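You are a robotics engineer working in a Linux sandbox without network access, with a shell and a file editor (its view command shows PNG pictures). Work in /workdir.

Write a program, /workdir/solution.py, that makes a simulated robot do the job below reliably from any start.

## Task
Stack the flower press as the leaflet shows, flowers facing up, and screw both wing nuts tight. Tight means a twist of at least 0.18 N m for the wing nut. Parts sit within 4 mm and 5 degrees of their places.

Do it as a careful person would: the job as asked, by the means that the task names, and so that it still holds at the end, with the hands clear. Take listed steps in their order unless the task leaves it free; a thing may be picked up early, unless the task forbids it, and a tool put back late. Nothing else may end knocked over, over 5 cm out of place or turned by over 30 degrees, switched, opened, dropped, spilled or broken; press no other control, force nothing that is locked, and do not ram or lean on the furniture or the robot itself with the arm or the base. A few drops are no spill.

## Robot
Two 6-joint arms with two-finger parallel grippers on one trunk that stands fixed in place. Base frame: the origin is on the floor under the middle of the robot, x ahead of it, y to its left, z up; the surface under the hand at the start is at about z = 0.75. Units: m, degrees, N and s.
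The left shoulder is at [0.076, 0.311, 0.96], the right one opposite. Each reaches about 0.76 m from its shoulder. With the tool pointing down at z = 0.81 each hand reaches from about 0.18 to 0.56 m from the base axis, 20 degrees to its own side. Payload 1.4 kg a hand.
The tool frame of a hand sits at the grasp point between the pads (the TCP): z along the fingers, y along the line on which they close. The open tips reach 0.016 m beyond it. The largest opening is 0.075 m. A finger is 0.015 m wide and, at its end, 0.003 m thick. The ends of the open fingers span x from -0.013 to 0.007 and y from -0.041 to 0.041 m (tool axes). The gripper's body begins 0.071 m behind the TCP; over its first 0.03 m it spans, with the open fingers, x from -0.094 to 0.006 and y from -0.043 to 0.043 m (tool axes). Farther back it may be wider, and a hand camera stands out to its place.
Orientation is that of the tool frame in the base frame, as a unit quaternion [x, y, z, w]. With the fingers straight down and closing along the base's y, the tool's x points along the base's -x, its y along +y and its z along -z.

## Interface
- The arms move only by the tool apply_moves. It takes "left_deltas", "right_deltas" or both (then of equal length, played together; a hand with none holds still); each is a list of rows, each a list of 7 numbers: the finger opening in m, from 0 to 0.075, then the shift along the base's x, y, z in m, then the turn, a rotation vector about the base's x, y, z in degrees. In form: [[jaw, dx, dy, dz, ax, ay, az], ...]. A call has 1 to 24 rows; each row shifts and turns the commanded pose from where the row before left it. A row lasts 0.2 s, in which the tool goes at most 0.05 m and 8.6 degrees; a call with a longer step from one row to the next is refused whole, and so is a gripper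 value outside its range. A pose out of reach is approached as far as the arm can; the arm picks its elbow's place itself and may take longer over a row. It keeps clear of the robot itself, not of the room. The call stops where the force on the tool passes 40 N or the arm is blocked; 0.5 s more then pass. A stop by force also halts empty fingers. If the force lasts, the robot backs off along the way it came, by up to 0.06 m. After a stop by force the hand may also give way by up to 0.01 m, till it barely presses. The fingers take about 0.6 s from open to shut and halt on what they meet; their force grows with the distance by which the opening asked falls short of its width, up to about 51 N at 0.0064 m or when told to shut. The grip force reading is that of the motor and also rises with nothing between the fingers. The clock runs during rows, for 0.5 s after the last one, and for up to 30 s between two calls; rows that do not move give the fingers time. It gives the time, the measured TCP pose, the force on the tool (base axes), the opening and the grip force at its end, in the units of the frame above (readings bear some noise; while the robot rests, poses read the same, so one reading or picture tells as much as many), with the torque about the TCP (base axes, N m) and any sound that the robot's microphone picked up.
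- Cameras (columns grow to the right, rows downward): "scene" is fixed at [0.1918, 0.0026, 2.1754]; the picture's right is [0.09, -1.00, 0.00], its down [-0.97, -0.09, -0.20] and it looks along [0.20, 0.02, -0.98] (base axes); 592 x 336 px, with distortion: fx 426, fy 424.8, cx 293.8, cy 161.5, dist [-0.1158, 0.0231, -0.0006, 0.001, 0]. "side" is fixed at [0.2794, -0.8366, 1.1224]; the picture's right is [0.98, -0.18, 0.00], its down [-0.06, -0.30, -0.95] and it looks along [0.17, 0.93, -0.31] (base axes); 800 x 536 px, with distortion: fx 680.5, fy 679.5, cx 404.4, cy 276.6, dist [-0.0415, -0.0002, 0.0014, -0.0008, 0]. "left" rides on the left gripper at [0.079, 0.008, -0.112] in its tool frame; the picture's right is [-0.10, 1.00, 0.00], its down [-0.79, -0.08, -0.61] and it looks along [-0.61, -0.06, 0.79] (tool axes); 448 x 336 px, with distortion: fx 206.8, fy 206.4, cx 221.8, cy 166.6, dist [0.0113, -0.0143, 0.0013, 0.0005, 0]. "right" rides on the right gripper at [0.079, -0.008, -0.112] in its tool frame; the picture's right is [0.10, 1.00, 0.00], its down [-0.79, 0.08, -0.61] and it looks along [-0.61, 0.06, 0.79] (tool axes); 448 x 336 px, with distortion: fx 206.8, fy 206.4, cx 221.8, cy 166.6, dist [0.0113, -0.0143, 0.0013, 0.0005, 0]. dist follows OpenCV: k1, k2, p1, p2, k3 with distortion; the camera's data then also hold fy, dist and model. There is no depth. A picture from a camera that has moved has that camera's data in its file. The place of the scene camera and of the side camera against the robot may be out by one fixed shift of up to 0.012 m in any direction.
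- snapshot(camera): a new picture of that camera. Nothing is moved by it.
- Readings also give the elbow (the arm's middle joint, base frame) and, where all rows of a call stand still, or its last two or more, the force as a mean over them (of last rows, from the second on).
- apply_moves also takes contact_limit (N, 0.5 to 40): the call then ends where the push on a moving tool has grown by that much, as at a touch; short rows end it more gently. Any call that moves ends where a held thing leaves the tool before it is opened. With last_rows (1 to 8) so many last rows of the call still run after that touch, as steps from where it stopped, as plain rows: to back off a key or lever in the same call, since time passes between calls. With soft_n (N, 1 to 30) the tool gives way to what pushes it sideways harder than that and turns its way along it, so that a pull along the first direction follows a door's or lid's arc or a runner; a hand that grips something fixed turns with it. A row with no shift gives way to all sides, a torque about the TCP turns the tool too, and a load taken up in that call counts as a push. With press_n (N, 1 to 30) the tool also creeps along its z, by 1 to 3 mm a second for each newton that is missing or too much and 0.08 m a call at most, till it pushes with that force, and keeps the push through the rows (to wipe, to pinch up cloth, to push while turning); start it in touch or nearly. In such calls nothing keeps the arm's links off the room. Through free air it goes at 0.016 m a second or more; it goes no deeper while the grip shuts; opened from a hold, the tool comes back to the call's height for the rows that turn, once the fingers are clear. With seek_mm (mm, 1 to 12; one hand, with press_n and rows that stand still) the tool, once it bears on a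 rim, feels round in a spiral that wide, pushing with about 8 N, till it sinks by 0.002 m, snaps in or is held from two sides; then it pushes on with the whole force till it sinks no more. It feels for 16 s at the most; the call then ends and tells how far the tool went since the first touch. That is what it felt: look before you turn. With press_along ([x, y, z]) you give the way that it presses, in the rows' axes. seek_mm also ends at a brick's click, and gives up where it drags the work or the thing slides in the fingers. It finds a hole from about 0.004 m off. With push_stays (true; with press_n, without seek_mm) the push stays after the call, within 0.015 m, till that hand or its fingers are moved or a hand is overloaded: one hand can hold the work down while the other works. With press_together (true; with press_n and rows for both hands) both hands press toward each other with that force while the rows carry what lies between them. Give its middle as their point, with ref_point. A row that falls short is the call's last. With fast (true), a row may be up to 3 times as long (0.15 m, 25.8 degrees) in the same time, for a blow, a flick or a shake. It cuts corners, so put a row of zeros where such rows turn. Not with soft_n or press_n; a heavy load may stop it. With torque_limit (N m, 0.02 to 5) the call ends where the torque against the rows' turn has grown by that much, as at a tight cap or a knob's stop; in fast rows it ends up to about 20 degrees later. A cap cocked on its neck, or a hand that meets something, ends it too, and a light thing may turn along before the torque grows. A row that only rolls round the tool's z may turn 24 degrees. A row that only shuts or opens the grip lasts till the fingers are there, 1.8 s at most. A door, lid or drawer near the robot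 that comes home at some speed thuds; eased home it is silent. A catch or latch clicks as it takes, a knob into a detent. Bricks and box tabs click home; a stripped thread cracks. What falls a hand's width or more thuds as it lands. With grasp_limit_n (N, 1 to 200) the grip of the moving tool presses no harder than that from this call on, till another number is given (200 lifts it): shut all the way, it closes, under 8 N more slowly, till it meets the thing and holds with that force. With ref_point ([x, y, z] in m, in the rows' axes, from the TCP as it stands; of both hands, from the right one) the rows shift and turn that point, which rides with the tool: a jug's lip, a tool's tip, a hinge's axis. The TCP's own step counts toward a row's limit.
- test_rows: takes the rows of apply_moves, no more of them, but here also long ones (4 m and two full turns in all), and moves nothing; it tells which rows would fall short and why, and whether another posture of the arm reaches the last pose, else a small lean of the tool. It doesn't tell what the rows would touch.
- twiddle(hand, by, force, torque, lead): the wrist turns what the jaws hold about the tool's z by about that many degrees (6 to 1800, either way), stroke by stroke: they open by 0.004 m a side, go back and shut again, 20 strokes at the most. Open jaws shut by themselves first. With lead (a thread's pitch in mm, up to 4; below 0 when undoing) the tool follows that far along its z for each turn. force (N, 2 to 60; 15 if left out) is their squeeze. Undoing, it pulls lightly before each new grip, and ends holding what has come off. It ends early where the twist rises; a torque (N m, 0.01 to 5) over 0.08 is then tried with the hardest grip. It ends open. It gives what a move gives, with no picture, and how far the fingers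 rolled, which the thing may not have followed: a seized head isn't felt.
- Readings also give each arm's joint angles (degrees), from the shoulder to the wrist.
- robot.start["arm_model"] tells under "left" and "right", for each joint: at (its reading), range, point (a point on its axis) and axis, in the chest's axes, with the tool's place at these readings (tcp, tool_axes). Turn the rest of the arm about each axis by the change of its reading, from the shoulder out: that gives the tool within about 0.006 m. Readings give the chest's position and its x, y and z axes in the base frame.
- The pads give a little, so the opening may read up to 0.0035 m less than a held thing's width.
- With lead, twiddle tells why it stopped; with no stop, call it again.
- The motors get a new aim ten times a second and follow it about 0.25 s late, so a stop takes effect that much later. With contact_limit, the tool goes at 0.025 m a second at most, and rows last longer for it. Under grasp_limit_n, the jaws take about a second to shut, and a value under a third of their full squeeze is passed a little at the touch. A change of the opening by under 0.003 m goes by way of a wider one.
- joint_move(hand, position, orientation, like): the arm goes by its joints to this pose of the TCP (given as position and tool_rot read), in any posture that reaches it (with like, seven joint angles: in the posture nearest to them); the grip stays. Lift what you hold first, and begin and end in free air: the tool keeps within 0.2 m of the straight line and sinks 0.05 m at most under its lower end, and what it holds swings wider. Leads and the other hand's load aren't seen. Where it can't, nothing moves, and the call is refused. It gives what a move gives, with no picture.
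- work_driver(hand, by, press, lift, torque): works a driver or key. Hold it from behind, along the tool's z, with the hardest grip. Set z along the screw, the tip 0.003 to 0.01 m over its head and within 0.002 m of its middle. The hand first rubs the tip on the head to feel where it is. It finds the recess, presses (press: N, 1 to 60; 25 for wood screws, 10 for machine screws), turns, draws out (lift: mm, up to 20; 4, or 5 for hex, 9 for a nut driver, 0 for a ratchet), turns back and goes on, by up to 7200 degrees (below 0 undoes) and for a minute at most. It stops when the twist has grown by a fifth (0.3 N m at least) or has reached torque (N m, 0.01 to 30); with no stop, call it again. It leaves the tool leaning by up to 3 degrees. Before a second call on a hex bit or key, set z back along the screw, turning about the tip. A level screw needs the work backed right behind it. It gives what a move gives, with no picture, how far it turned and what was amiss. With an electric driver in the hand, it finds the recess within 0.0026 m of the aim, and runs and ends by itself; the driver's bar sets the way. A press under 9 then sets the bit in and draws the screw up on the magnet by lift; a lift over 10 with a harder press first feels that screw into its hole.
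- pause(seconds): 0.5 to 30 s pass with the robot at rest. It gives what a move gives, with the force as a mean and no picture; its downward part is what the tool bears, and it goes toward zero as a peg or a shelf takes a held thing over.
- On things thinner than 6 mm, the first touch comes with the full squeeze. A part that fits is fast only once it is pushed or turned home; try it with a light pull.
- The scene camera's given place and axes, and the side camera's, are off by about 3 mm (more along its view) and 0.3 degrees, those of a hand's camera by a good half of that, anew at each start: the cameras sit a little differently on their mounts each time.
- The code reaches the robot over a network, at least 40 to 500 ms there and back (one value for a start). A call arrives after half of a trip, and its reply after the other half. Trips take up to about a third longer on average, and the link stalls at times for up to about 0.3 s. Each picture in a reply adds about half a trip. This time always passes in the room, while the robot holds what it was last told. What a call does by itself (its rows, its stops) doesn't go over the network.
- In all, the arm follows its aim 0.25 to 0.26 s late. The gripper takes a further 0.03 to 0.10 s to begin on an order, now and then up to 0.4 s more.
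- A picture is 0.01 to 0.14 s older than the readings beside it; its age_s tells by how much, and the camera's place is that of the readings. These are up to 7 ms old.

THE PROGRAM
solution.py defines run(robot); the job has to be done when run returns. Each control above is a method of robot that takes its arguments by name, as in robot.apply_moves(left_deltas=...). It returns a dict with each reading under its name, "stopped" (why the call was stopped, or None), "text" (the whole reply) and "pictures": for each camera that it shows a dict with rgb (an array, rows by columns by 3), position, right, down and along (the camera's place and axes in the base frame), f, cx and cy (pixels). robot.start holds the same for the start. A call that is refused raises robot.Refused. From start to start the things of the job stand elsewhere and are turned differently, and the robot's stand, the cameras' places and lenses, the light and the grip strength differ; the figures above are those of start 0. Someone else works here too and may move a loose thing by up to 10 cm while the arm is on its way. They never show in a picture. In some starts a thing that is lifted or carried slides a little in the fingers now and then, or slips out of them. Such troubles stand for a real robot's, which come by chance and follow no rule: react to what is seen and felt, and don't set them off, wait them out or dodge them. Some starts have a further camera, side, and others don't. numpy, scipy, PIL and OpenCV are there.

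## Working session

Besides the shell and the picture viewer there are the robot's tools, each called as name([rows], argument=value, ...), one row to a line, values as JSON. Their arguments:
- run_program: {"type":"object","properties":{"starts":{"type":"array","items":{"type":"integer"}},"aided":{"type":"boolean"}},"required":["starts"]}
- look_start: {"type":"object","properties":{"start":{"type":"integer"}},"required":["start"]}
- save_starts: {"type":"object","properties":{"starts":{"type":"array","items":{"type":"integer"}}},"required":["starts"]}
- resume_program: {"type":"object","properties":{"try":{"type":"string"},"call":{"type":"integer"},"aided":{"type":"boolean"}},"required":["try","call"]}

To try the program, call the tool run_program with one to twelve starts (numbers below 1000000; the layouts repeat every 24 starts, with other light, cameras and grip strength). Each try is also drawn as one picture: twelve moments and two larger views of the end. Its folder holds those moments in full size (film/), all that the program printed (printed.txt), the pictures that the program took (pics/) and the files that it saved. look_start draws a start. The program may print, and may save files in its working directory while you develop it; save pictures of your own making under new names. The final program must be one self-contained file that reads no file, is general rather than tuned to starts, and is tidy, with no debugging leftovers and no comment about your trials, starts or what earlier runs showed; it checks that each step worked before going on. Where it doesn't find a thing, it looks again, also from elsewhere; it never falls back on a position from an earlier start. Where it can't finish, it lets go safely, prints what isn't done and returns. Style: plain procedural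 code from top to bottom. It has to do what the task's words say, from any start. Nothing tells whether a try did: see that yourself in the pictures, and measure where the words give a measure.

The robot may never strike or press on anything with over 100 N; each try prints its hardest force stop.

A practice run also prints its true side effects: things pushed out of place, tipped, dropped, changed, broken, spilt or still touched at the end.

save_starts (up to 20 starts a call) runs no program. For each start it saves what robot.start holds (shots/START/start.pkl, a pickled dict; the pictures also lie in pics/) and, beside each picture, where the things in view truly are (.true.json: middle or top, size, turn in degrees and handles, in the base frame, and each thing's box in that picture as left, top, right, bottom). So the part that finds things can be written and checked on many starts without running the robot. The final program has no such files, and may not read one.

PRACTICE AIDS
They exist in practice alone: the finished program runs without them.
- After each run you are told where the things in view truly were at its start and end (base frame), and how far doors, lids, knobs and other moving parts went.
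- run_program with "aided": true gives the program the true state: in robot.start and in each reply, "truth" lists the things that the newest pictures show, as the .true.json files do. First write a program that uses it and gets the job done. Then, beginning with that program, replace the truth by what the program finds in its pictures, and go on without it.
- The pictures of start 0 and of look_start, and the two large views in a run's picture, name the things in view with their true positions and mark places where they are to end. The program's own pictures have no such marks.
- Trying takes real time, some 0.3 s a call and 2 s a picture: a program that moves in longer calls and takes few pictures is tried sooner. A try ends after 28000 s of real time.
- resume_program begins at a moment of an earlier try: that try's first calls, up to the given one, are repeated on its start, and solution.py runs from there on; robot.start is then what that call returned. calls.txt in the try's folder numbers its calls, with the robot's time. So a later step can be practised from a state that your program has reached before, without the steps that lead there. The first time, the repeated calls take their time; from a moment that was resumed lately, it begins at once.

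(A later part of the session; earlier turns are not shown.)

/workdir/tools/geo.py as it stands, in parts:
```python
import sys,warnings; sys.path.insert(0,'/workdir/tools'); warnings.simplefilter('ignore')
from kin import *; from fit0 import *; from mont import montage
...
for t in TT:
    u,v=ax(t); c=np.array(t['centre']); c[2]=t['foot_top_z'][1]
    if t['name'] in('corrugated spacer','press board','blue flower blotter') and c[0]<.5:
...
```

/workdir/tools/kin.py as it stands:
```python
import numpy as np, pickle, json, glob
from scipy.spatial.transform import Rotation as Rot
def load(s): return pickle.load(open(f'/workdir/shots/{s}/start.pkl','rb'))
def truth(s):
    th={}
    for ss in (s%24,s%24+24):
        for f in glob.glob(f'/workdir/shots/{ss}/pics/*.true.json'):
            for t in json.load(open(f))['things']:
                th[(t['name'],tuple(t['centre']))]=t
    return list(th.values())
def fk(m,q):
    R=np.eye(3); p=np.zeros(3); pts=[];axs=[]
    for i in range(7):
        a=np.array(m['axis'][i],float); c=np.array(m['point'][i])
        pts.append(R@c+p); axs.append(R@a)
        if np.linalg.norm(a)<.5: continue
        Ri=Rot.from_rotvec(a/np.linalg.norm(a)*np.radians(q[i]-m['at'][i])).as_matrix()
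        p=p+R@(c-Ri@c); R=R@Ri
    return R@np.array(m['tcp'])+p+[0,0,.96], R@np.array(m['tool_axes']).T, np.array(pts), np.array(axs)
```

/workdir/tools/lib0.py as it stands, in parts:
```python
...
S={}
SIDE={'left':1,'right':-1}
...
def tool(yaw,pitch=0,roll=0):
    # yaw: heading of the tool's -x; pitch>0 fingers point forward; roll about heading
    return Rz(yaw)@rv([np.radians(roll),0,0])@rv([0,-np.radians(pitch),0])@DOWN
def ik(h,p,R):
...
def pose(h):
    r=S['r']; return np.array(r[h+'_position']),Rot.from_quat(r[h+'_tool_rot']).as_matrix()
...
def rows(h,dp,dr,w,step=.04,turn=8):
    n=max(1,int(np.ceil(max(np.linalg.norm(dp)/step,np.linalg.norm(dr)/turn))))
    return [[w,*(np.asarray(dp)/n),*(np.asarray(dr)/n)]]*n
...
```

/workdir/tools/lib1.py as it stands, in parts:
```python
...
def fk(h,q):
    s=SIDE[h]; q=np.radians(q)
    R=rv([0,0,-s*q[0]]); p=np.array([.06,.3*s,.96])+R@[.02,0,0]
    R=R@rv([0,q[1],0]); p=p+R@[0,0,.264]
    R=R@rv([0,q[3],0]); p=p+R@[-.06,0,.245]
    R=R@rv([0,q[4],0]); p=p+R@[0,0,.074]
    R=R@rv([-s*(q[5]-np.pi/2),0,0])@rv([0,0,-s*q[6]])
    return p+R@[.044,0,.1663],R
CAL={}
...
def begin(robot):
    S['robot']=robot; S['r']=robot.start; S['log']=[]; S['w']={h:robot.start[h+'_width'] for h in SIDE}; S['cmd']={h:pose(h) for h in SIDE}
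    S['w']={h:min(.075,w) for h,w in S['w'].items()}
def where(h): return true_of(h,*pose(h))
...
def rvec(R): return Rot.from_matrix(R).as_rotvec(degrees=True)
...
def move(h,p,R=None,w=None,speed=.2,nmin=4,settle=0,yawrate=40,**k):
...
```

View /workdir/view/a.png

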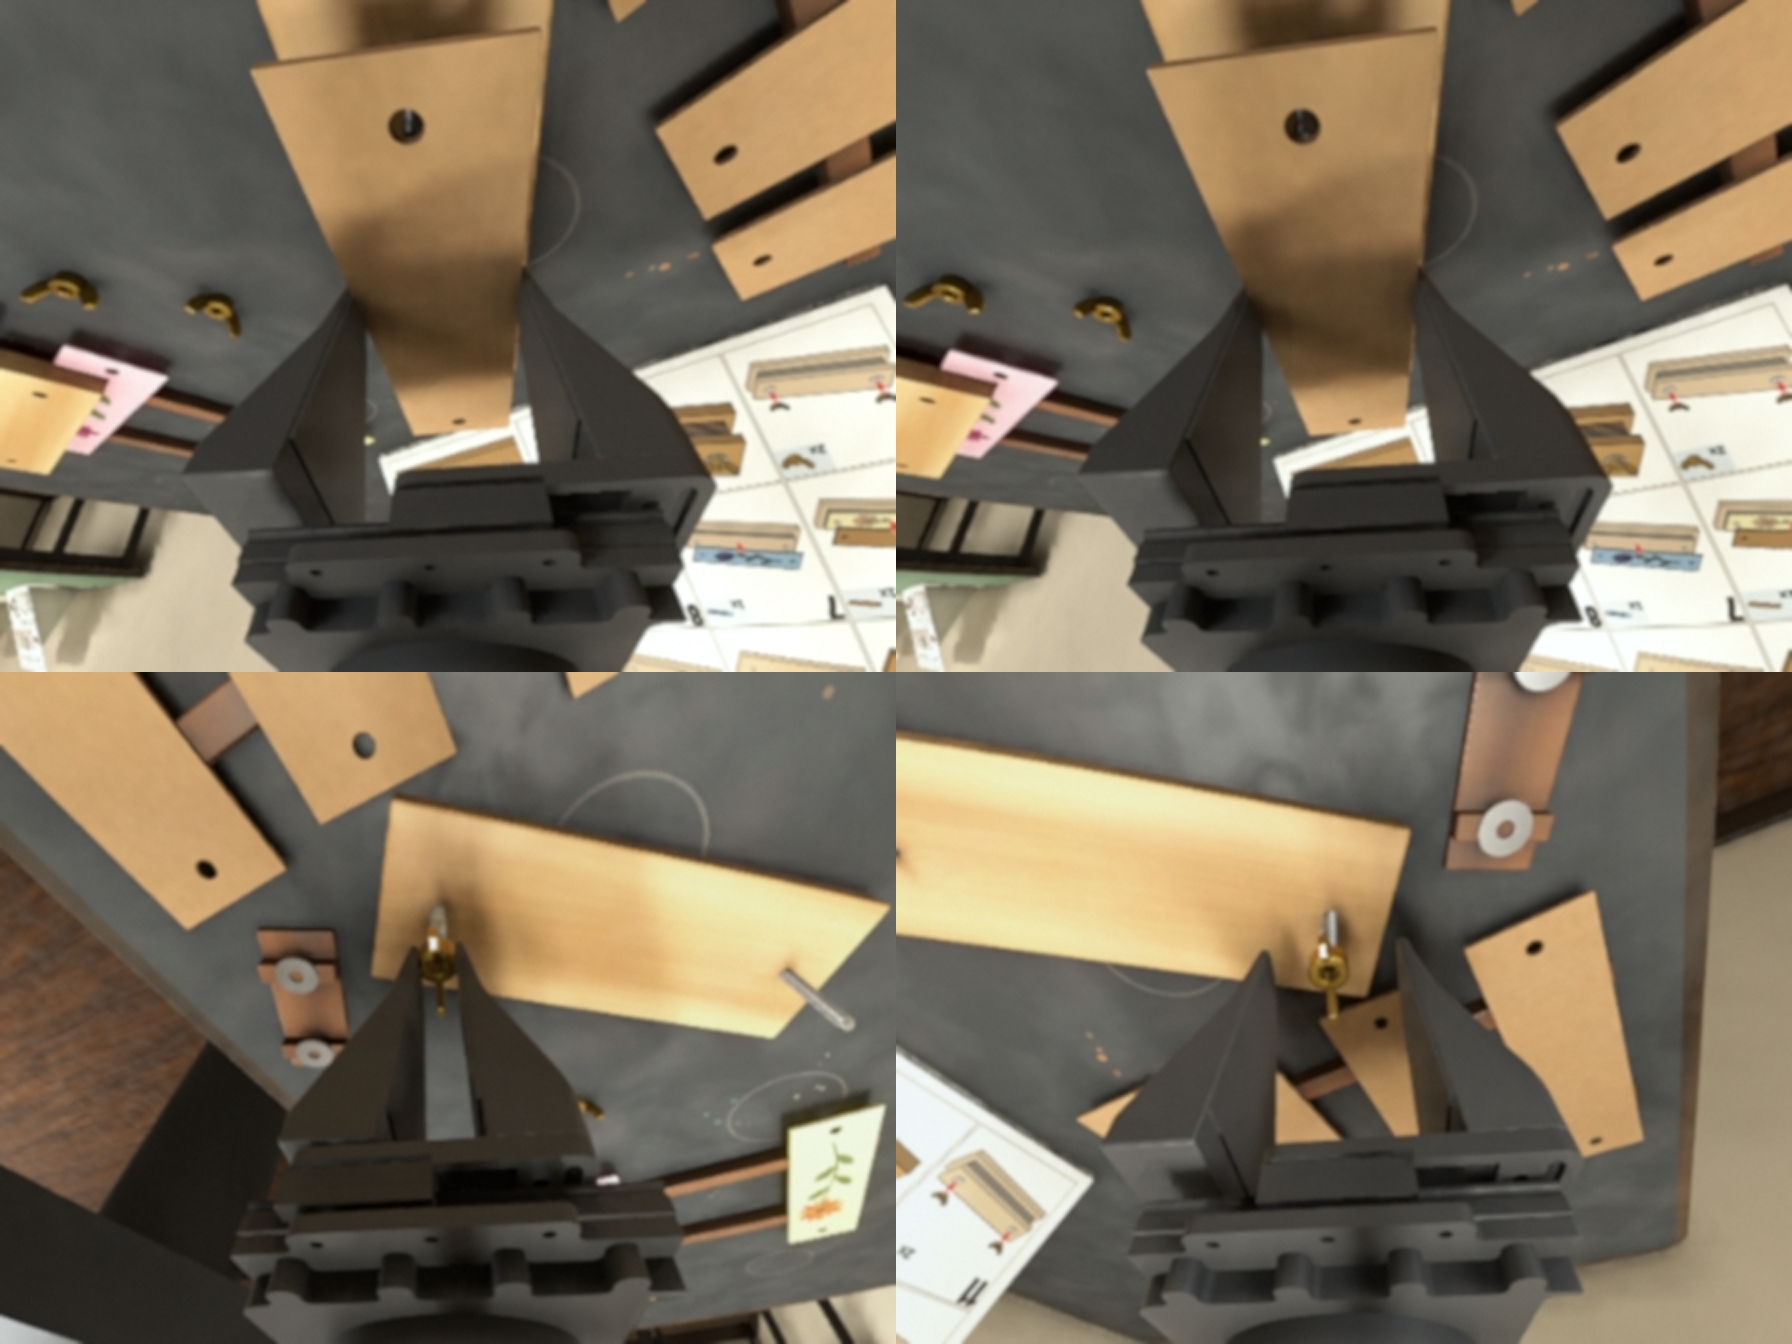

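```bash
cd /workdir; cat > tools/plot0.py <<'E'
import sys; sys.path.insert(0,'/workdir/tools')
from kin import *; import cv2
def draw(s):
    im=np.full((330,560,3),255,np.uint8); sc=500
    P=lambda p:(int((.52-p[1])*sc),int((.84-p[0])*sc))
    for sy in(.3,-.3):
        for r in(.47,.51): cv2.circle(im,P((.06,sy)),int(r*sc),(200,200,200),1)
    T=truth(s); seen=[]
    for t in sorted(T,key=lambda t:t['foot_top_z'][1]):
        a=np.radians(t['yaw']); u=np.array([np.cos(a),np.sin(a)]); v=np.array([-u[1],u[0]]); c=np.array(t['centre'][:2])
        pts=np.array([P(c+i*u*t['size'][0]/2+j*v*t['size'][1]/2) for i,j in((1,1),(-1,1),(-1,-1),(1,-1))])
        n=t['name']; col=(0,0,0)
        for k,cc in(('spacer',(0,120,200)),('pink',(200,100,255)),('yellow',(0,200,200)),('blue',(255,100,0)),('base',(0,160,0)),('board',(0,0,255)),('nut',(200,0,200)),('rest',(120,120,120))):
            if k in n: col=cc
        cv2.polylines(im,[pts],True,col,2 if 'base' in n or 'board' in n or 'nut' in n else 1)
        if 'blotter' in n: cv2.circle(im,P(c+u*.05),4,col,-1)
        if t['tilt']>1: cv2.putText(im,str(t['tilt']),P(c),0,.4,col)
    cv2.putText(im,str(s),(5,20),0,.7,(0,0,0),2); cv2.rectangle(im,(0,0),(559,329),(0,0,0))
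    return im
for k,n in((0,'a'),(12,'b')):
    cv2.imwrite(f'/workdir/view/{n}.png',np.vstack([np.hstack([draw(k+r*3+c) for c in range(3)]) for r in range(4)]))
E
python3 tools/plot0.py
```

```text
(no output)
```

View /workdir/view/a.png

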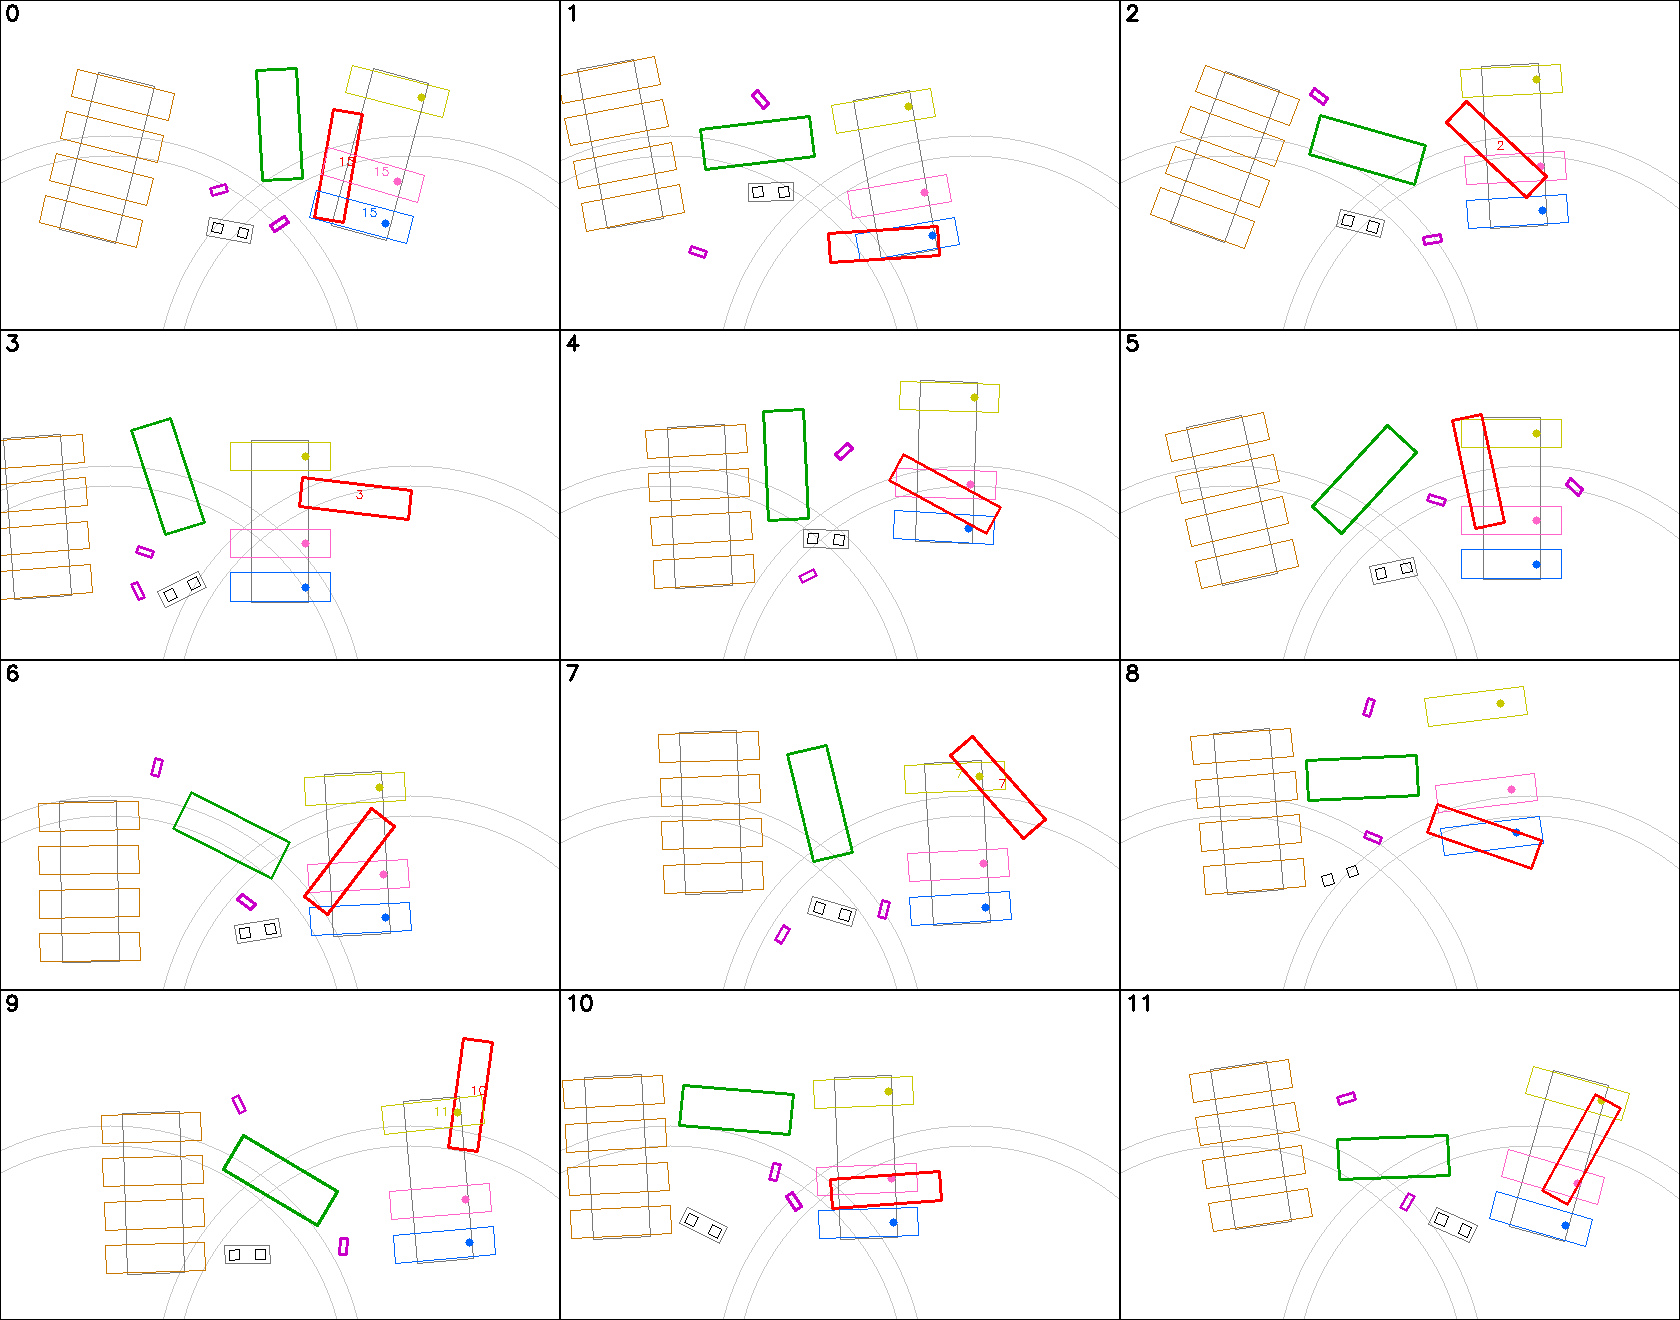

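View /workdir/view/b.png

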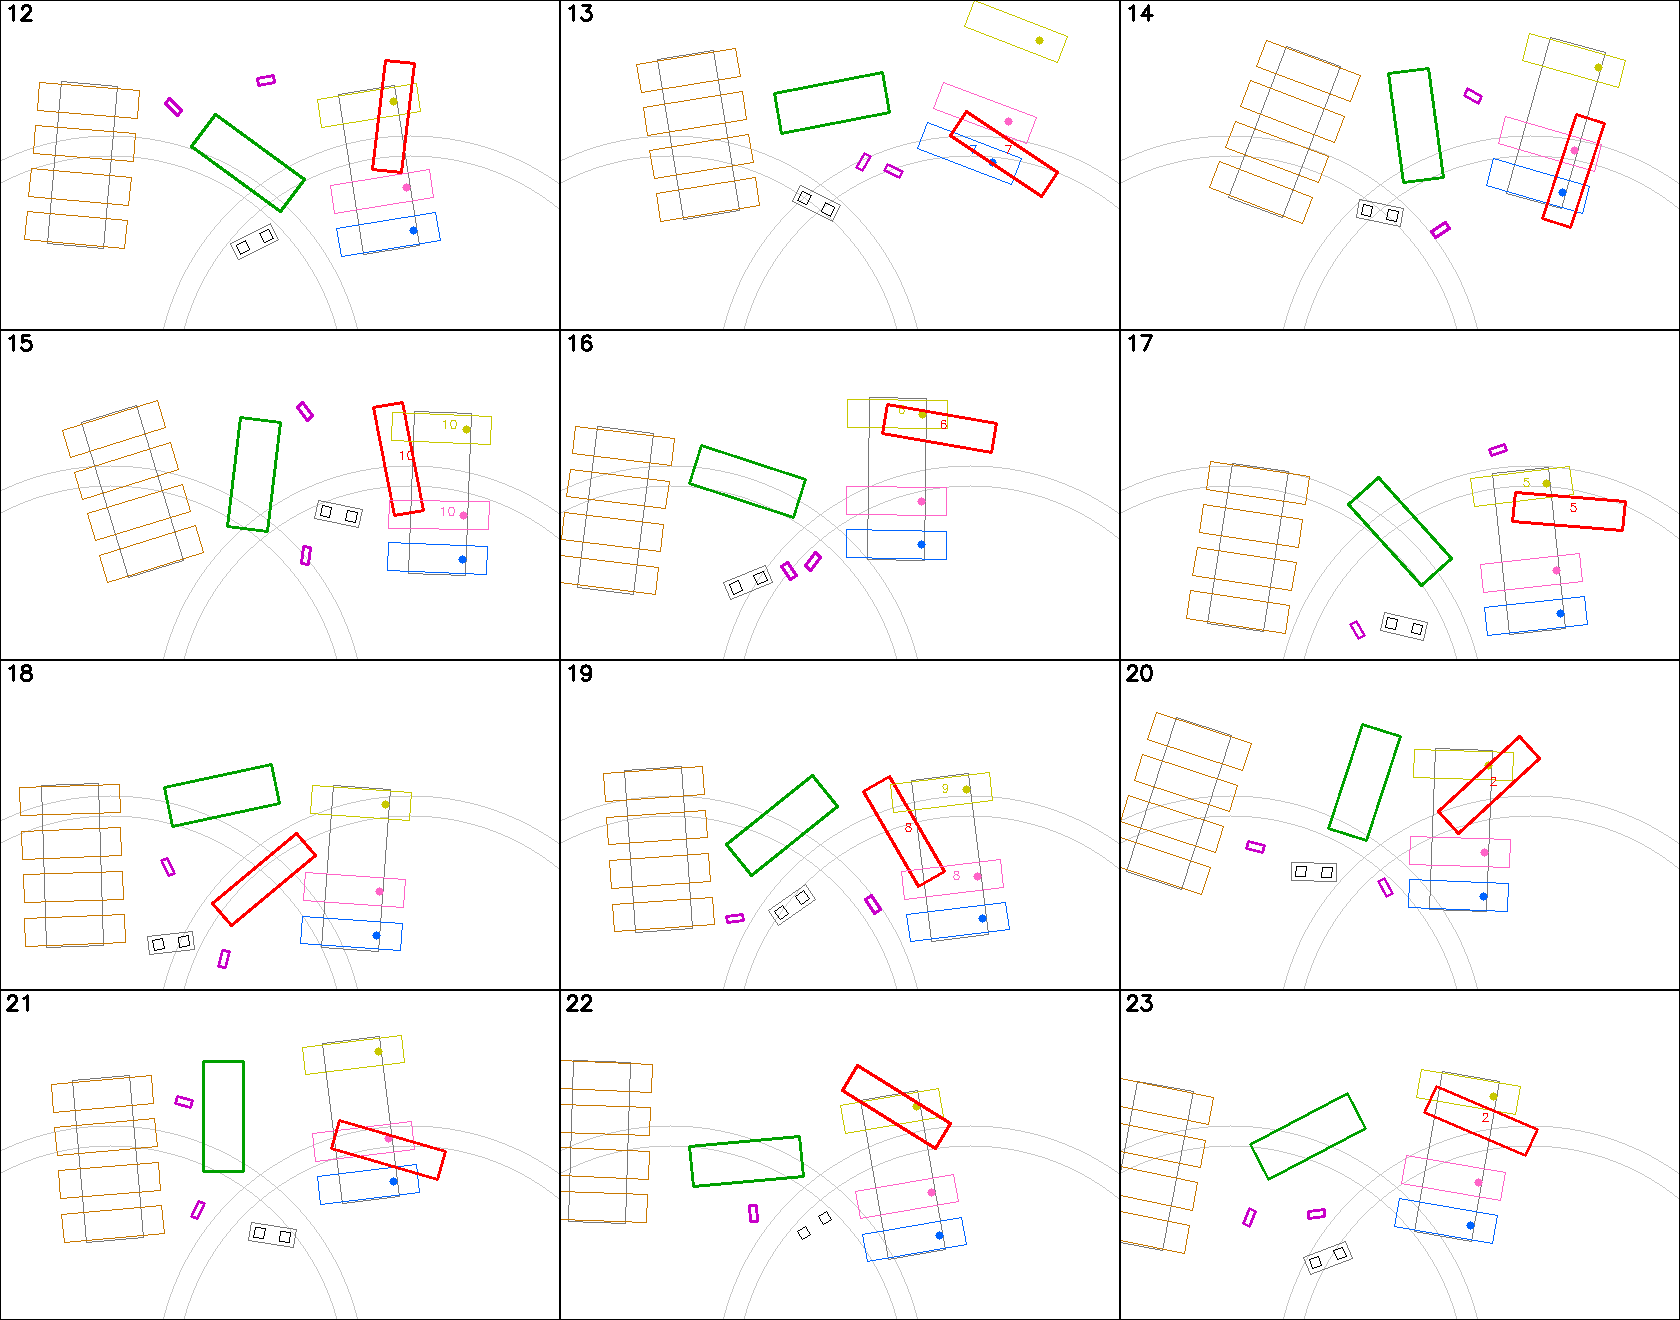

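```bash
cd /workdir; cat > solution.py <<'E'
import sys; sys.path.insert(0,'/workdir/tools')
from lib1 import *
Z=(np.zeros(7),np.zeros(3))
def both(robot,qs,n=2):
    k={}
    for h in SIDE:
        p0,R0=S['cmd'][h]; p,R=fk(h,qs[h]); S['cmd'][h]=(p,R)
        k[h+'_deltas']=[[.07,*map(float,(p-p0)/n),*map(float,rvec(R@R0.T)/n)]]*n
    S['r']=robot.apply_moves(**k)
    return {h:(ik(h,*pose(h))[0],S['r'][h+'_joint angles'],S['r'][h+'_wrist_force'],pose(h)[0]) for h in SIDE}
def run(robot):
    begin(robot); CAL.update(left=Z,right=Z); out=[]
    move('left',[.42,.15,.86],tool(-20,15)); move('right',[.40,-.25,.86],tool(60,0))
    q0={h:ik(h,*S['cmd'][h])[0] for h in SIDE}
    for j in (0,1,3,4,5,6):
        A=1.5 if j<4 else 3.
        for a in list(np.arange(0,A+.01,A/6))+list(np.arange(A,-A-.01,-A/6))+list(np.arange(-A,.01,A/6)):
            qs={h:q0[h]+np.eye(7)[j]*a for h in SIDE}; out.append((j,a,qs,both(robot,qs)))
    pickle.dump(out,open('fr.pkl','wb'))
E
```

```text
(no output)
```

run_program(starts=[10,3], aided=true)

```text
start 10: the program ran to its end; ended at 199 s after 164 calls; force stops 0; side effects: none; picture: runs/010_start10/film.png
truly, at the start (base frame, m): press base middle [0.6, 0.167, 0.778], turned -95.0 degrees; corrugated spacer middle [0.376, 0.398, 0.763], turned -87.0 degrees; pink flower blotter middle [0.461, -0.094, 0.763], turned -88.0 degrees; corrugated spacer middle [0.462, 0.403, 0.763], turned -87.0 degrees; yellow flower blotter middle [0.635, -0.087, 0.763], turned -88.0 degrees; corrugated spacer middle [0.549, 0.408, 0.763], turned -87.0 degrees; blue flower blotter middle [0.374, -0.097, 0.763], turned -88.0 degrees; corrugated spacer middle [0.636, 0.413, 0.763], turned -87.0 degrees; press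 board middle [0.44, -0.132, 0.77], turned 94.0 degrees; washer middle [0.38, 0.257, 0.764], turned -116.0 degrees; washer middle [0.357, 0.21, 0.764], turned -116.0 degrees; wing nut middle [0.417, 0.052, 0.758], turned 34.0 degrees; wing nut middle [0.476, 0.09, 0.758], turned 167.0 degrees; washer rest middle [0.369, 0.233, 0.756], turned -116.0 degrees; drying rest middle [0.506, 0.405, 0.756], turned -87.0 degrees; drying rest middle [0.505, -0.092, 0.756], turned -88.0 degrees
truly, at the end (base frame, m): press base middle [0.6, 0.167, 0.778], turned -95.0 degrees; corrugated spacer middle [0.376, 0.398, 0.763], turned -87.0 degrees; pink flower blotter middle [0.461, -0.094, 0.763], turned -88.0 degrees; corrugated spacer middle [0.462, 0.403, 0.763], turned -87.0 degrees; yellow flower blotter middle [0.635, -0.087, 0.763], turned -88.0 degrees; corrugated spacer middle [0.549, 0.408, 0.763], turned -87.0 degrees; blue flower blotter middle [0.374, -0.097, 0.763], turned -88.0 degrees; corrugated spacer middle [0.636, 0.413, 0.763], turned -87.0 degrees; press board middle [0.44, -0.132, 0.77], turned 94.0 degrees; washer middle [0.38, 0.257, 0.764], turned -116.0 degrees; washer middle [0.357, 0.21, 0.764], turned -116.0 degrees; wing nut middle [0.417, 0.052, 0.758], turned 34.0 degrees; wing nut middle [0.476, 0.09, 0.758], turned 167.0 degrees; washer rest middle [0.369, 0.233, 0.756], turned -116.0 degrees; drying rest middle [0.505, -0.092, 0.756], turned -88.0 degrees; drying rest middle [0.506, 0.405, 0.756], turned -87.0 degrees

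start 3: the program ran to its end; ended at 200 s after 164 calls; force stops 0; side effects: none; picture: runs/010_start3/film.png
truly, at the start (base frame, m): press base middle [0.547, 0.184, 0.778], turned 18.0 degrees; corrugated spacer middle [0.336, 0.436, 0.763], turned -86.0 degrees; pink flower blotter middle [0.413, -0.04, 0.763], turned -90.0 degrees; corrugated spacer middle [0.423, 0.442, 0.763], turned -86.0 degrees; yellow flower blotter middle [0.587, -0.04, 0.763], turned -90.0 degrees; corrugated spacer middle [0.51, 0.447, 0.763], turned -86.0 degrees; blue flower blotter middle [0.326, -0.041, 0.763], turned -90.0 degrees; corrugated spacer middle [0.596, 0.453, 0.763], turned -86.0 degrees; press board middle [0.503, -0.191, 0.763], turned 83.0 degrees; washer middle [0.31, 0.179, 0.764], turned -64.0 degrees; washer middle [0.333, 0.132, 0.764], turned -64.0 degrees; wing nut middle [0.318, 0.244, 0.758], turned -156.0 degrees; wing nut middle [0.396, 0.23, 0.758], turned 72.0 degrees; washer rest middle [0.321, 0.156, 0.756], turned -64.0 degrees; drying rest middle [0.457, -0.04, 0.756], turned -90.0 degrees; drying rest middle [0.466, 0.445, 0.756], turned -86.0 degrees
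truly, at the end (base frame, m): press base middle [0.547, 0.184, 0.778], turned 18.0 degrees; corrugated spacer middle [0.336, 0.436, 0.763], turned -86.0 degrees; pink flower blotter middle [0.413, -0.04, 0.763], turned -90.0 degrees; corrugated spacer middle [0.423, 0.442, 0.763], turned -86.0 degrees; yellow flower blotter middle [0.587, -0.04, 0.763], turned -90.0 degrees; corrugated spacer middle [0.51, 0.447, 0.763], turned -86.0 degrees; blue flower blotter middle [0.326, -0.041, 0.763], turned -90.0 degrees; corrugated spacer middle [0.596, 0.453, 0.763], turned -86.0 degrees; press board middle [0.503, -0.191, 0.763], turned 83.0 degrees; washer middle [0.31, 0.179, 0.764], turned -64.0 degrees; washer middle [0.333, 0.132, 0.764], turned -64.0 degrees; wing nut middle [0.318, 0.244, 0.758], turned -156.0 degrees; wing nut middle [0.396, 0.23, 0.758], turned 72.0 degrees; washer rest middle [0.321, 0.156, 0.756], turned -64.0 degrees; drying rest middle [0.457, -0.04, 0.756], turned -90.0 degrees; drying rest middle [0.466, 0.445, 0.756], turned -86.0 degrees
```

```bash
cd /workdir; python3 -c "import matplotlib" ; cat > /tmp/p.py <<'E'
import pickle,numpy as np,cv2
J=(0,1,3,4,5,6); rows=[]
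for run in('010_start10','010_start3'):
  out=pickle.load(open(f'runs/{run}/fr.pkl','rb'))
  for h in('left','right'):
    r=[]
    for j in J:
      im=np.full((240,300,3),255,np.uint8); cv2.line(im,(0,120),(300,120),(200,200,200))
      for v in(-1,-.5,.5,1): cv2.line(im,(0,int(120-v*100)),(300,int(120-v*100)),(235,235,235))
      D=[o for o in out if o[0]==j]; A=1.5 if j<4 else 3
      for k,col in zip(J,[(255,0,0),(0,160,0),(0,0,255),(200,0,200),(0,160,200),(100,100,100)]):
        P=np.array([(150+o[1]/A*140,120-(o[2][h][k]-o[3][h][0][k])*100) for o in D])
        cv2.polylines(im,[P.astype(np.int32)],False,col,2 if k==j else 1)
      cv2.putText(im,f'{run[4:]} {h} q{j+1}',(3,14),0,.45,(0,0,0)); cv2.rectangle(im,(0,0),(299,239),(0,0,0)); r.append(im)
    rows.append(np.hstack(r)); print(out[0][2][h].round(1),out[0][3][h][:2])
cv2.imwrite('view/a.png',np.vstack(rows))
E
python3 /tmp/p.py
```

```text
[22.6 26.1  0.  99.5 39.5 90.7  2.5] (array([22.32379597, 26.08468392,  0.        , 99.31892654, 39.52986217,
       90.49766103,  2.51646992]), [22.3, 26.0, 0.0, 99.4, 39.4, 90.5, 2.5])
[ 13.7  26.8   0.   99.2  54.   90.  -46.3] (array([ 13.56794597,  26.69133735,   0.        ,  99.25352983,
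        54.16521803,  90.03193464, -45.92178595]), [13.5, 26.8, 0.0, 99.2, 54.3, 90.0, -46.0])
[22.6 26.1  0.  99.5 39.5 90.7  2.5] (array([22.3677792 , 25.8376777 ,  0.        , 99.59375974, 39.74873422,
       90.57114153,  2.55198639]), [22.4, 25.9, 0.0, 99.4, 39.9, 90.6, 2.6])
[ 13.7  26.8   0.   99.2  54.   90.  -46.3] (array([ 13.86483169,  26.66120009,   0.        ,  98.98604127,
        54.35275864,  90.        , -46.03733359]), [13.9, 26.7, 0.0, 99.0, 54.4, 90.0, -46.1])Traceback (most recent call last):
  File "<string>", line 1, in <module>
    import matplotlib
ModuleNotFoundError: No module named 'matplotlib'
```

View /workdir/view/a.png

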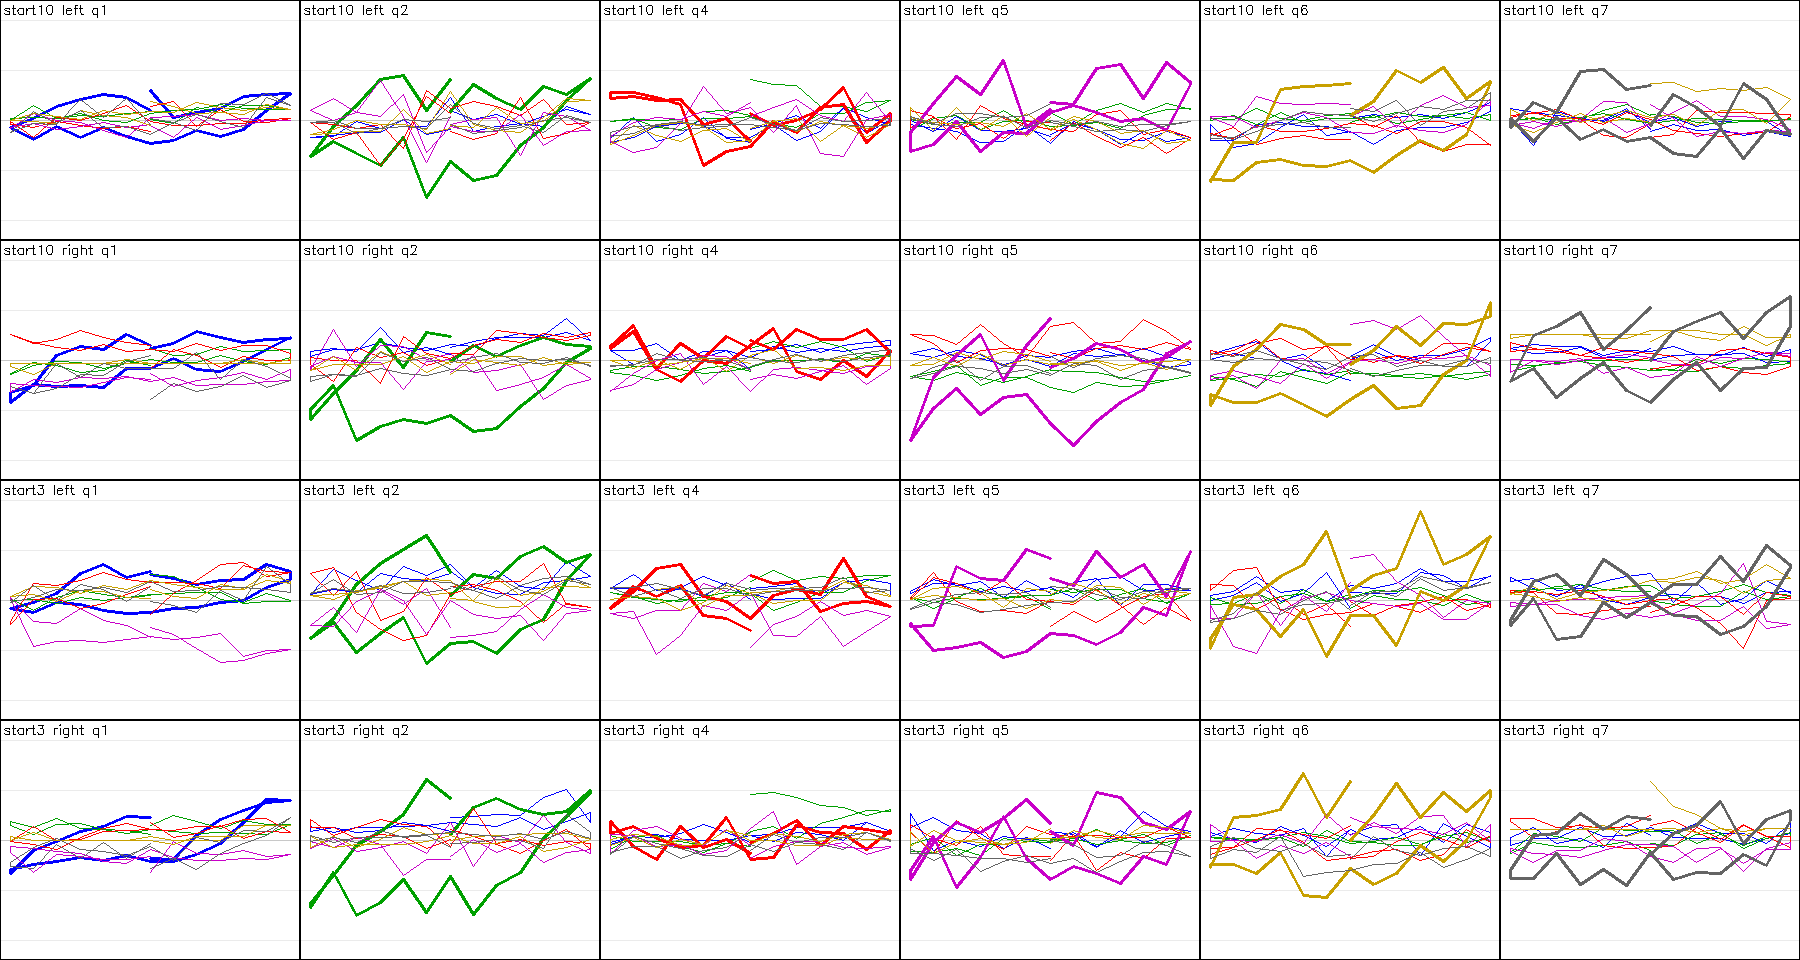

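```bash
cd /workdir; cat > tools/plan0.py <<'E'
import sys; sys.path.insert(0,'/workdir/tools')
from kin import *; import cv2
from scipy.ndimage import distance_transform_edt as edt
def margin(sy,p,yaw,pitch,dx):
    # vectorised reach margin; p (...,3)
    a=np.radians(yaw); t=np.radians(pitch); hd=np.stack([np.cos(a),np.sin(a)],-1)
    W=p[...,:2]+hd*(.044*np.cos(t)-.1663*np.sin(t))-[.06+dx,sy]; v=p[...,2]+.044*np.sin(t)+.1663*np.cos(t)-.96
    r=np.linalg.norm(W,axis=-1); c=(W*hd).sum(-1)/r; phi=np.arctan2(np.sin(t)*c,np.cos(t))
    m=.5162-np.hypot(r-.02-.074*np.sin(phi),v+.074*np.cos(phi))
    return np.where(c>-.35,m,-1)
X,Y,A=np.meshgrid(np.arange(.3,.7,.01),np.arange(-.2,.35,.01),np.arange(-90,90,10),indexing='ij')
U=np.stack([np.cos(np.radians(A)),np.sin(np.radians(A))],-1); V=np.stack([-U[...,1],U[...,0]],-1); C=np.stack([X,Y],-1)
for s in range(24):
    T=truth(s); o=[]
    for nuts in(1,0):
      m=np.ones((450,700),np.uint8)
      for t in T:
        n=t['name']
        if 'base' in n or 'board' in n or ('nut' in n and not nuts): continue
        a=np.radians(t['yaw']); u=np.array([np.cos(a),np.sin(a)]); v=np.array([-u[1],u[0]]); c=np.array(t['centre'][:2]); sz=t['size']
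        if 'nut' in n: sz=(.04,.04)
        if n=='washer': sz=(.04,.036)
        pts=np.array([(c+i*u*sz[0]/2+j*v*sz[1]/2+[0,.7])[::-1]/.002 for i,j in((1,1),(-1,1),(-1,-1),(1,-1))]); cv2.fillPoly(m,[pts.astype(np.int32)],0)
      D=edt(m)*.002; cl=np.full(X.shape,1.)
      for i in np.linspace(-.11,.11,12):
        for j in(-.04,0,.04):
            P=C+i*U+j*V; cl=np.minimum(cl,D[(P[...,0]/.002).astype(int),((P[...,1]+.7)/.002).astype(int)])
      free=cl>.012
      for dx in(0,-.026):
        need=np.zeros(X.shape)
        for sy in(.3,-.3):
            best=np.full(X.shape,99.)
            for pitch in(40,35,30,25,20,15,10,5,0):
                for e in(1,-1):
                    p=np.concatenate([C-e*U*.048,np.full(X.shape+(1,),.84)],-1)
                    best=np.where(margin(sy,p,A+(e<0)*180,pitch,dx)>.01,np.minimum(best,pitch),best)
            need=np.maximum(need,best)
        rad=np.max([np.min([np.linalg.norm(C+e*U*.085-[.06+dx,sy],axis=-1) for sy in(.3,-.3)],0) for e in(1,-1)],0)
        k=free&(need<=30)
        o.append('pitch %2d rad %.3f |'%(need[free].min(),rad[k].min() if k.any() else 9))
    print('%2d'%s,*o)
E
python3 tools/plan0.py
```

```text
 0 pitch  0 rad 0.303 | pitch  0 rad 0.324 | pitch  0 rad 0.303 | pitch  0 rad 0.324 |
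 1 pitch  0 rad 0.329 | pitch  0 rad 0.351 | pitch  0 rad 0.258 | pitch  0 rad 0.284 |
 2 pitch  0 rad 0.291 | pitch  0 rad 0.311 | pitch  0 rad 0.291 | pitch  0 rad 0.311 |
 3 pitch 15 rad 0.328 | pitch 20 rad 0.353 | pitch 15 rad 0.328 | pitch 20 rad 0.353 |
 4 pitch  0 rad 0.277 | pitch  0 rad 0.297 | pitch  0 rad 0.277 | pitch  0 rad 0.297 |
 5 pitch  0 rad 0.329 | pitch  0 rad 0.351 | pitch  0 rad 0.329 | pitch  0 rad 0.351 |
 6 pitch  0 rad 0.339 | pitch  0 rad 0.363 | pitch  0 rad 0.339 | pitch  0 rad 0.363 |
 7 pitch  0 rad 0.258 | pitch  0 rad 0.284 | pitch  0 rad 0.258 | pitch  0 rad 0.284 |
 8 pitch  0 rad 0.258 | pitch  0 rad 0.284 | pitch  0 rad 0.258 | pitch  0 rad 0.284 |
 9 pitch  0 rad 0.383 | pitch  0 rad 0.405 | pitch  0 rad 0.306 | pitch  0 rad 0.323 |
10 pitch  0 rad 0.335 | pitch  0 rad 0.352 | pitch  0 rad 0.335 | pitch  0 rad 0.352 |
11 pitch  0 rad 0.262 | pitch  0 rad 0.290 | pitch  0 rad 0.262 | pitch  0 rad 0.290 |
12 pitch  0 rad 0.291 | pitch  0 rad 0.316 | pitch  0 rad 0.291 | pitch  0 rad 0.316 |
13 pitch  0 rad 0.258 | pitch  0 rad 0.284 | pitch  0 rad 0.258 | pitch  0 rad 0.284 |
14 pitch  0 rad 0.258 | pitch  0 rad 0.284 | pitch  0 rad 0.258 | pitch  0 rad 0.284 |
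15 pitch  0 rad 0.303 | pitch  0 rad 0.323 | pitch  0 rad 0.303 | pitch  0 rad 0.323 |
16 pitch  0 rad 0.277 | pitch  0 rad 0.297 | pitch  0 rad 0.277 | pitch  0 rad 0.297 |
17 pitch  0 rad 0.345 | pitch  0 rad 0.366 | pitch  0 rad 0.345 | pitch  0 rad 0.366 |
18 pitch  0 rad 0.352 | pitch  0 rad 0.373 | pitch  0 rad 0.346 | pitch  0 rad 0.364 |
19 pitch  0 rad 0.441 | pitch  0 rad 0.464 | pitch  0 rad 0.338 | pitch  0 rad 0.360 |
20 pitch  0 rad 0.258 | pitch  0 rad 0.284 | pitch  0 rad 0.258 | pitch  0 rad 0.284 |
21 pitch  0 rad 0.277 | pitch  0 rad 0.297 | pitch  0 rad 0.277 | pitch  0 rad 0.297 |
22 pitch  0 rad 0.258 | pitch  0 rad 0.284 | pitch  0 rad 0.258 | pitch  0 rad 0.284 |
23 pitch  0 rad 0.383 | pitch  0 rad 0.401 | pitch  0 rad 0.296 | pitch  0 rad 0.322 |
```

```bash
cd /workdir; python3 - <<'E'
s=open('tools/plan0.py').read()
s=s.replace("      D=edt(m)","""      H=[]
      for t in T:
        a=np.radians(t['yaw']); u=np.array([np.cos(a),np.sin(a)]); v=np.array([-u[1],u[0]]); c=np.array(t['centre'][:2]); sz=t['size']
        H+=[(c+i*u*(sz[0]/2+.014)+j*v*(sz[1]/2+.014)+[0,.7])[::-1]/.002 for i,j in((1,1),(-1,1),(-1,-1),(1,-1))]
      k=np.zeros_like(m); cv2.fillPoly(k,[cv2.convexHull(np.array(H).astype(np.int32))],1); m&=k
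      D=edt(m)""")
s=s.replace("o.append('pitch %2d rad %.3f |'%(need[free].min(),rad[k].min() if k.any() else 9))","k2=k&(rad<.47); o.append('pitch %2d rad %.3f both %2d |'%(need[free].min(),rad[k].min() if k.any() else 9,need[k2].min() if k2.any() else 99))")
open('tools/plan0.py','w').write(s)
E
python3 tools/plan0.py
```

```text
 0 pitch 15 rad 0.526 both 99 | pitch 25 rad 0.591 both 99 | pitch  0 rad 0.449 both  0 | pitch  5 rad 0.471 both 99 |
 1 pitch  0 rad 0.407 both  0 | pitch  0 rad 0.426 both  0 | pitch  0 rad 0.378 both  0 | pitch  0 rad 0.400 both  0 |
 2 pitch  0 rad 0.466 both  0 | pitch  5 rad 0.488 both 99 | pitch  0 rad 0.466 both  0 | pitch  5 rad 0.488 both 99 |
 3 pitch 30 rad 0.430 both 30 | pitch 35 rad 9.000 both 99 | pitch 25 rad 0.396 both 25 | pitch 30 rad 0.419 both 30 |
 4 pitch 10 rad 0.490 both 99 | pitch 20 rad 0.513 both 99 | pitch 10 rad 0.490 both 99 | pitch 20 rad 0.513 both 99 |
 5 pitch  0 rad 0.454 both  0 | pitch  0 rad 0.476 both 99 | pitch  0 rad 0.437 both  0 | pitch  0 rad 0.459 both  0 |
 6 pitch  0 rad 0.401 both  0 | pitch  5 rad 0.426 both  5 | pitch  0 rad 0.396 both  0 | pitch  0 rad 0.417 both  0 |
 7 pitch  0 rad 0.430 both  0 | pitch  0 rad 0.452 both  0 | pitch  0 rad 0.430 both  0 | pitch  0 rad 0.452 both  0 |
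 8 pitch 30 rad 0.610 both 99 | pitch 40 rad 9.000 both 99 | pitch 10 rad 0.483 both 99 | pitch 20 rad 0.506 both 99 |
 9 pitch  0 rad 0.394 both  0 | pitch  0 rad 0.419 both  0 | pitch  0 rad 0.362 both  0 | pitch  0 rad 0.382 both  0 |
10 pitch 25 rad 0.451 both 25 | pitch 30 rad 0.477 both 99 | pitch 10 rad 0.402 both 15 | pitch 15 rad 0.425 both 15 |
11 pitch  0 rad 0.486 both 99 | pitch 10 rad 0.510 both 99 | pitch  0 rad 0.438 both  0 | pitch  0 rad 0.462 both  0 |
12 pitch  0 rad 0.445 both  0 | pitch  0 rad 0.468 both  0 | pitch  0 rad 0.445 both  0 | pitch  0 rad 0.468 both  0 |
13 pitch 30 rad 0.636 both 99 | pitch 35 rad 9.000 both 99 | pitch 20 rad 0.508 both 99 | pitch 30 rad 0.531 both 99 |
14 pitch 15 rad 0.499 both 99 | pitch 25 rad 0.522 both 99 | pitch 15 rad 0.499 both 99 | pitch 25 rad 0.522 both 99 |
15 pitch  0 rad 0.499 both 99 | pitch  0 rad 0.540 both 99 | pitch  0 rad 0.391 both  0 | pitch  0 rad 0.413 both  0 |
16 pitch 15 rad 0.423 both 25 | pitch 20 rad 0.478 both 99 | pitch  0 rad 0.409 both  5 | pitch  0 rad 0.441 both 10 |
17 pitch  0 rad 0.345 both  0 | pitch  0 rad 0.366 both  0 | pitch  0 rad 0.345 both  0 | pitch  0 rad 0.366 both  0 |
18 pitch  0 rad 0.352 both  0 | pitch  0 rad 0.373 both  0 | pitch  0 rad 0.352 both  0 | pitch  0 rad 0.373 both  0 |
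19 pitch  0 rad 0.441 both  0 | pitch  0 rad 0.464 both  0 | pitch  0 rad 0.441 both  0 | pitch  0 rad 0.464 both  0 |
20 pitch 15 rad 0.490 both 99 | pitch 20 rad 0.514 both 99 | pitch  0 rad 0.490 both 99 | pitch  5 rad 0.514 both 99 |
21 pitch  0 rad 0.457 both  0 | pitch  5 rad 0.479 both 99 | pitch  0 rad 0.433 both  0 | pitch  0 rad 0.455 both  0 |
22 pitch 10 rad 0.459 both 20 | pitch 20 rad 0.482 both 99 | pitch  0 rad 0.346 both 20 | pitch 20 rad 0.369 both 25 |
23 pitch  0 rad 0.459 both 10 | pitch  5 rad 0.482 both 99 | pitch  0 rad 0.298 both  0 | pitch  5 rad 0.356 both  5 |
```

```bash
cd /workdir; ls -l --time-style=full-iso solution.py runs/010_start10 runs/010_start3 | cut -c24-; head -5 runs/010_start3/calls.txt; python3 - <<E
import pickle,cv2,numpy as np
L=pickle.load(open('runs/007_start10/log.pkl','rb'))
im=[e['pic']['rgb'] for e in L if e['cam']=='left']
a=cv2.resize(im[1][130:190,380:440],None,fx=10,fy=10,interpolation=cv2.INTER_CUBIC)
s=cv2.imread('shots/0/pics/000_side.png')[...,::-1]
b=cv2.resize(s[95:215,295:415],None,fx=5,fy=5,interpolation=cv2.INTER_CUBIC)
c=cv2.resize(s[295:375,335:415],None,fx=7.5,fy=7.5,interpolation=cv2.INTER_CUBIC)
cv2.imwrite('view/a.png',np.hstack([a,b,c])[...,::-1])
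E
```

```text
t  931 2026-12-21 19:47:24.801058742 +0000 solution.py



t    3744 1970-01-01 00:00:00.000000000 +0000 calls.txt
t    4096 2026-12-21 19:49:51.633063803 +0000 film
t 1370664 1970-01-01 00:00:00.000000000 +0000 film.png
t  112581 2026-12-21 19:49:43.333063516 +0000 fr.pkl
t    4096 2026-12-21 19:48:08.114707334 +0000 pics
t       0 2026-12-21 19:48:07.879720554 +0000 printed.txt
t     931 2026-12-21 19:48:06.723622104 +0000 solution.py



t    3745 1970-01-01 00:00:00.000000000 +0000 calls.txt
t    4096 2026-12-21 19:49:53.253063858 +0000 film
t 1361513 1970-01-01 00:00:00.000000000 +0000 film.png
t  112581 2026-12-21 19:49:44.945063572 +0000 fr.pkl
t    4096 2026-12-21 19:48:08.600090608 +0000 pics
t       0 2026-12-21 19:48:08.274362337 +0000 printed.txt
t     931 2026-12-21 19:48:07.139532216 +0000 solution.py
1 3.3 s apply_moves
2 7.3 s apply_moves
3 8.7 s apply_moves
4 9.9 s apply_moves
5 11.1 s apply_moves
```

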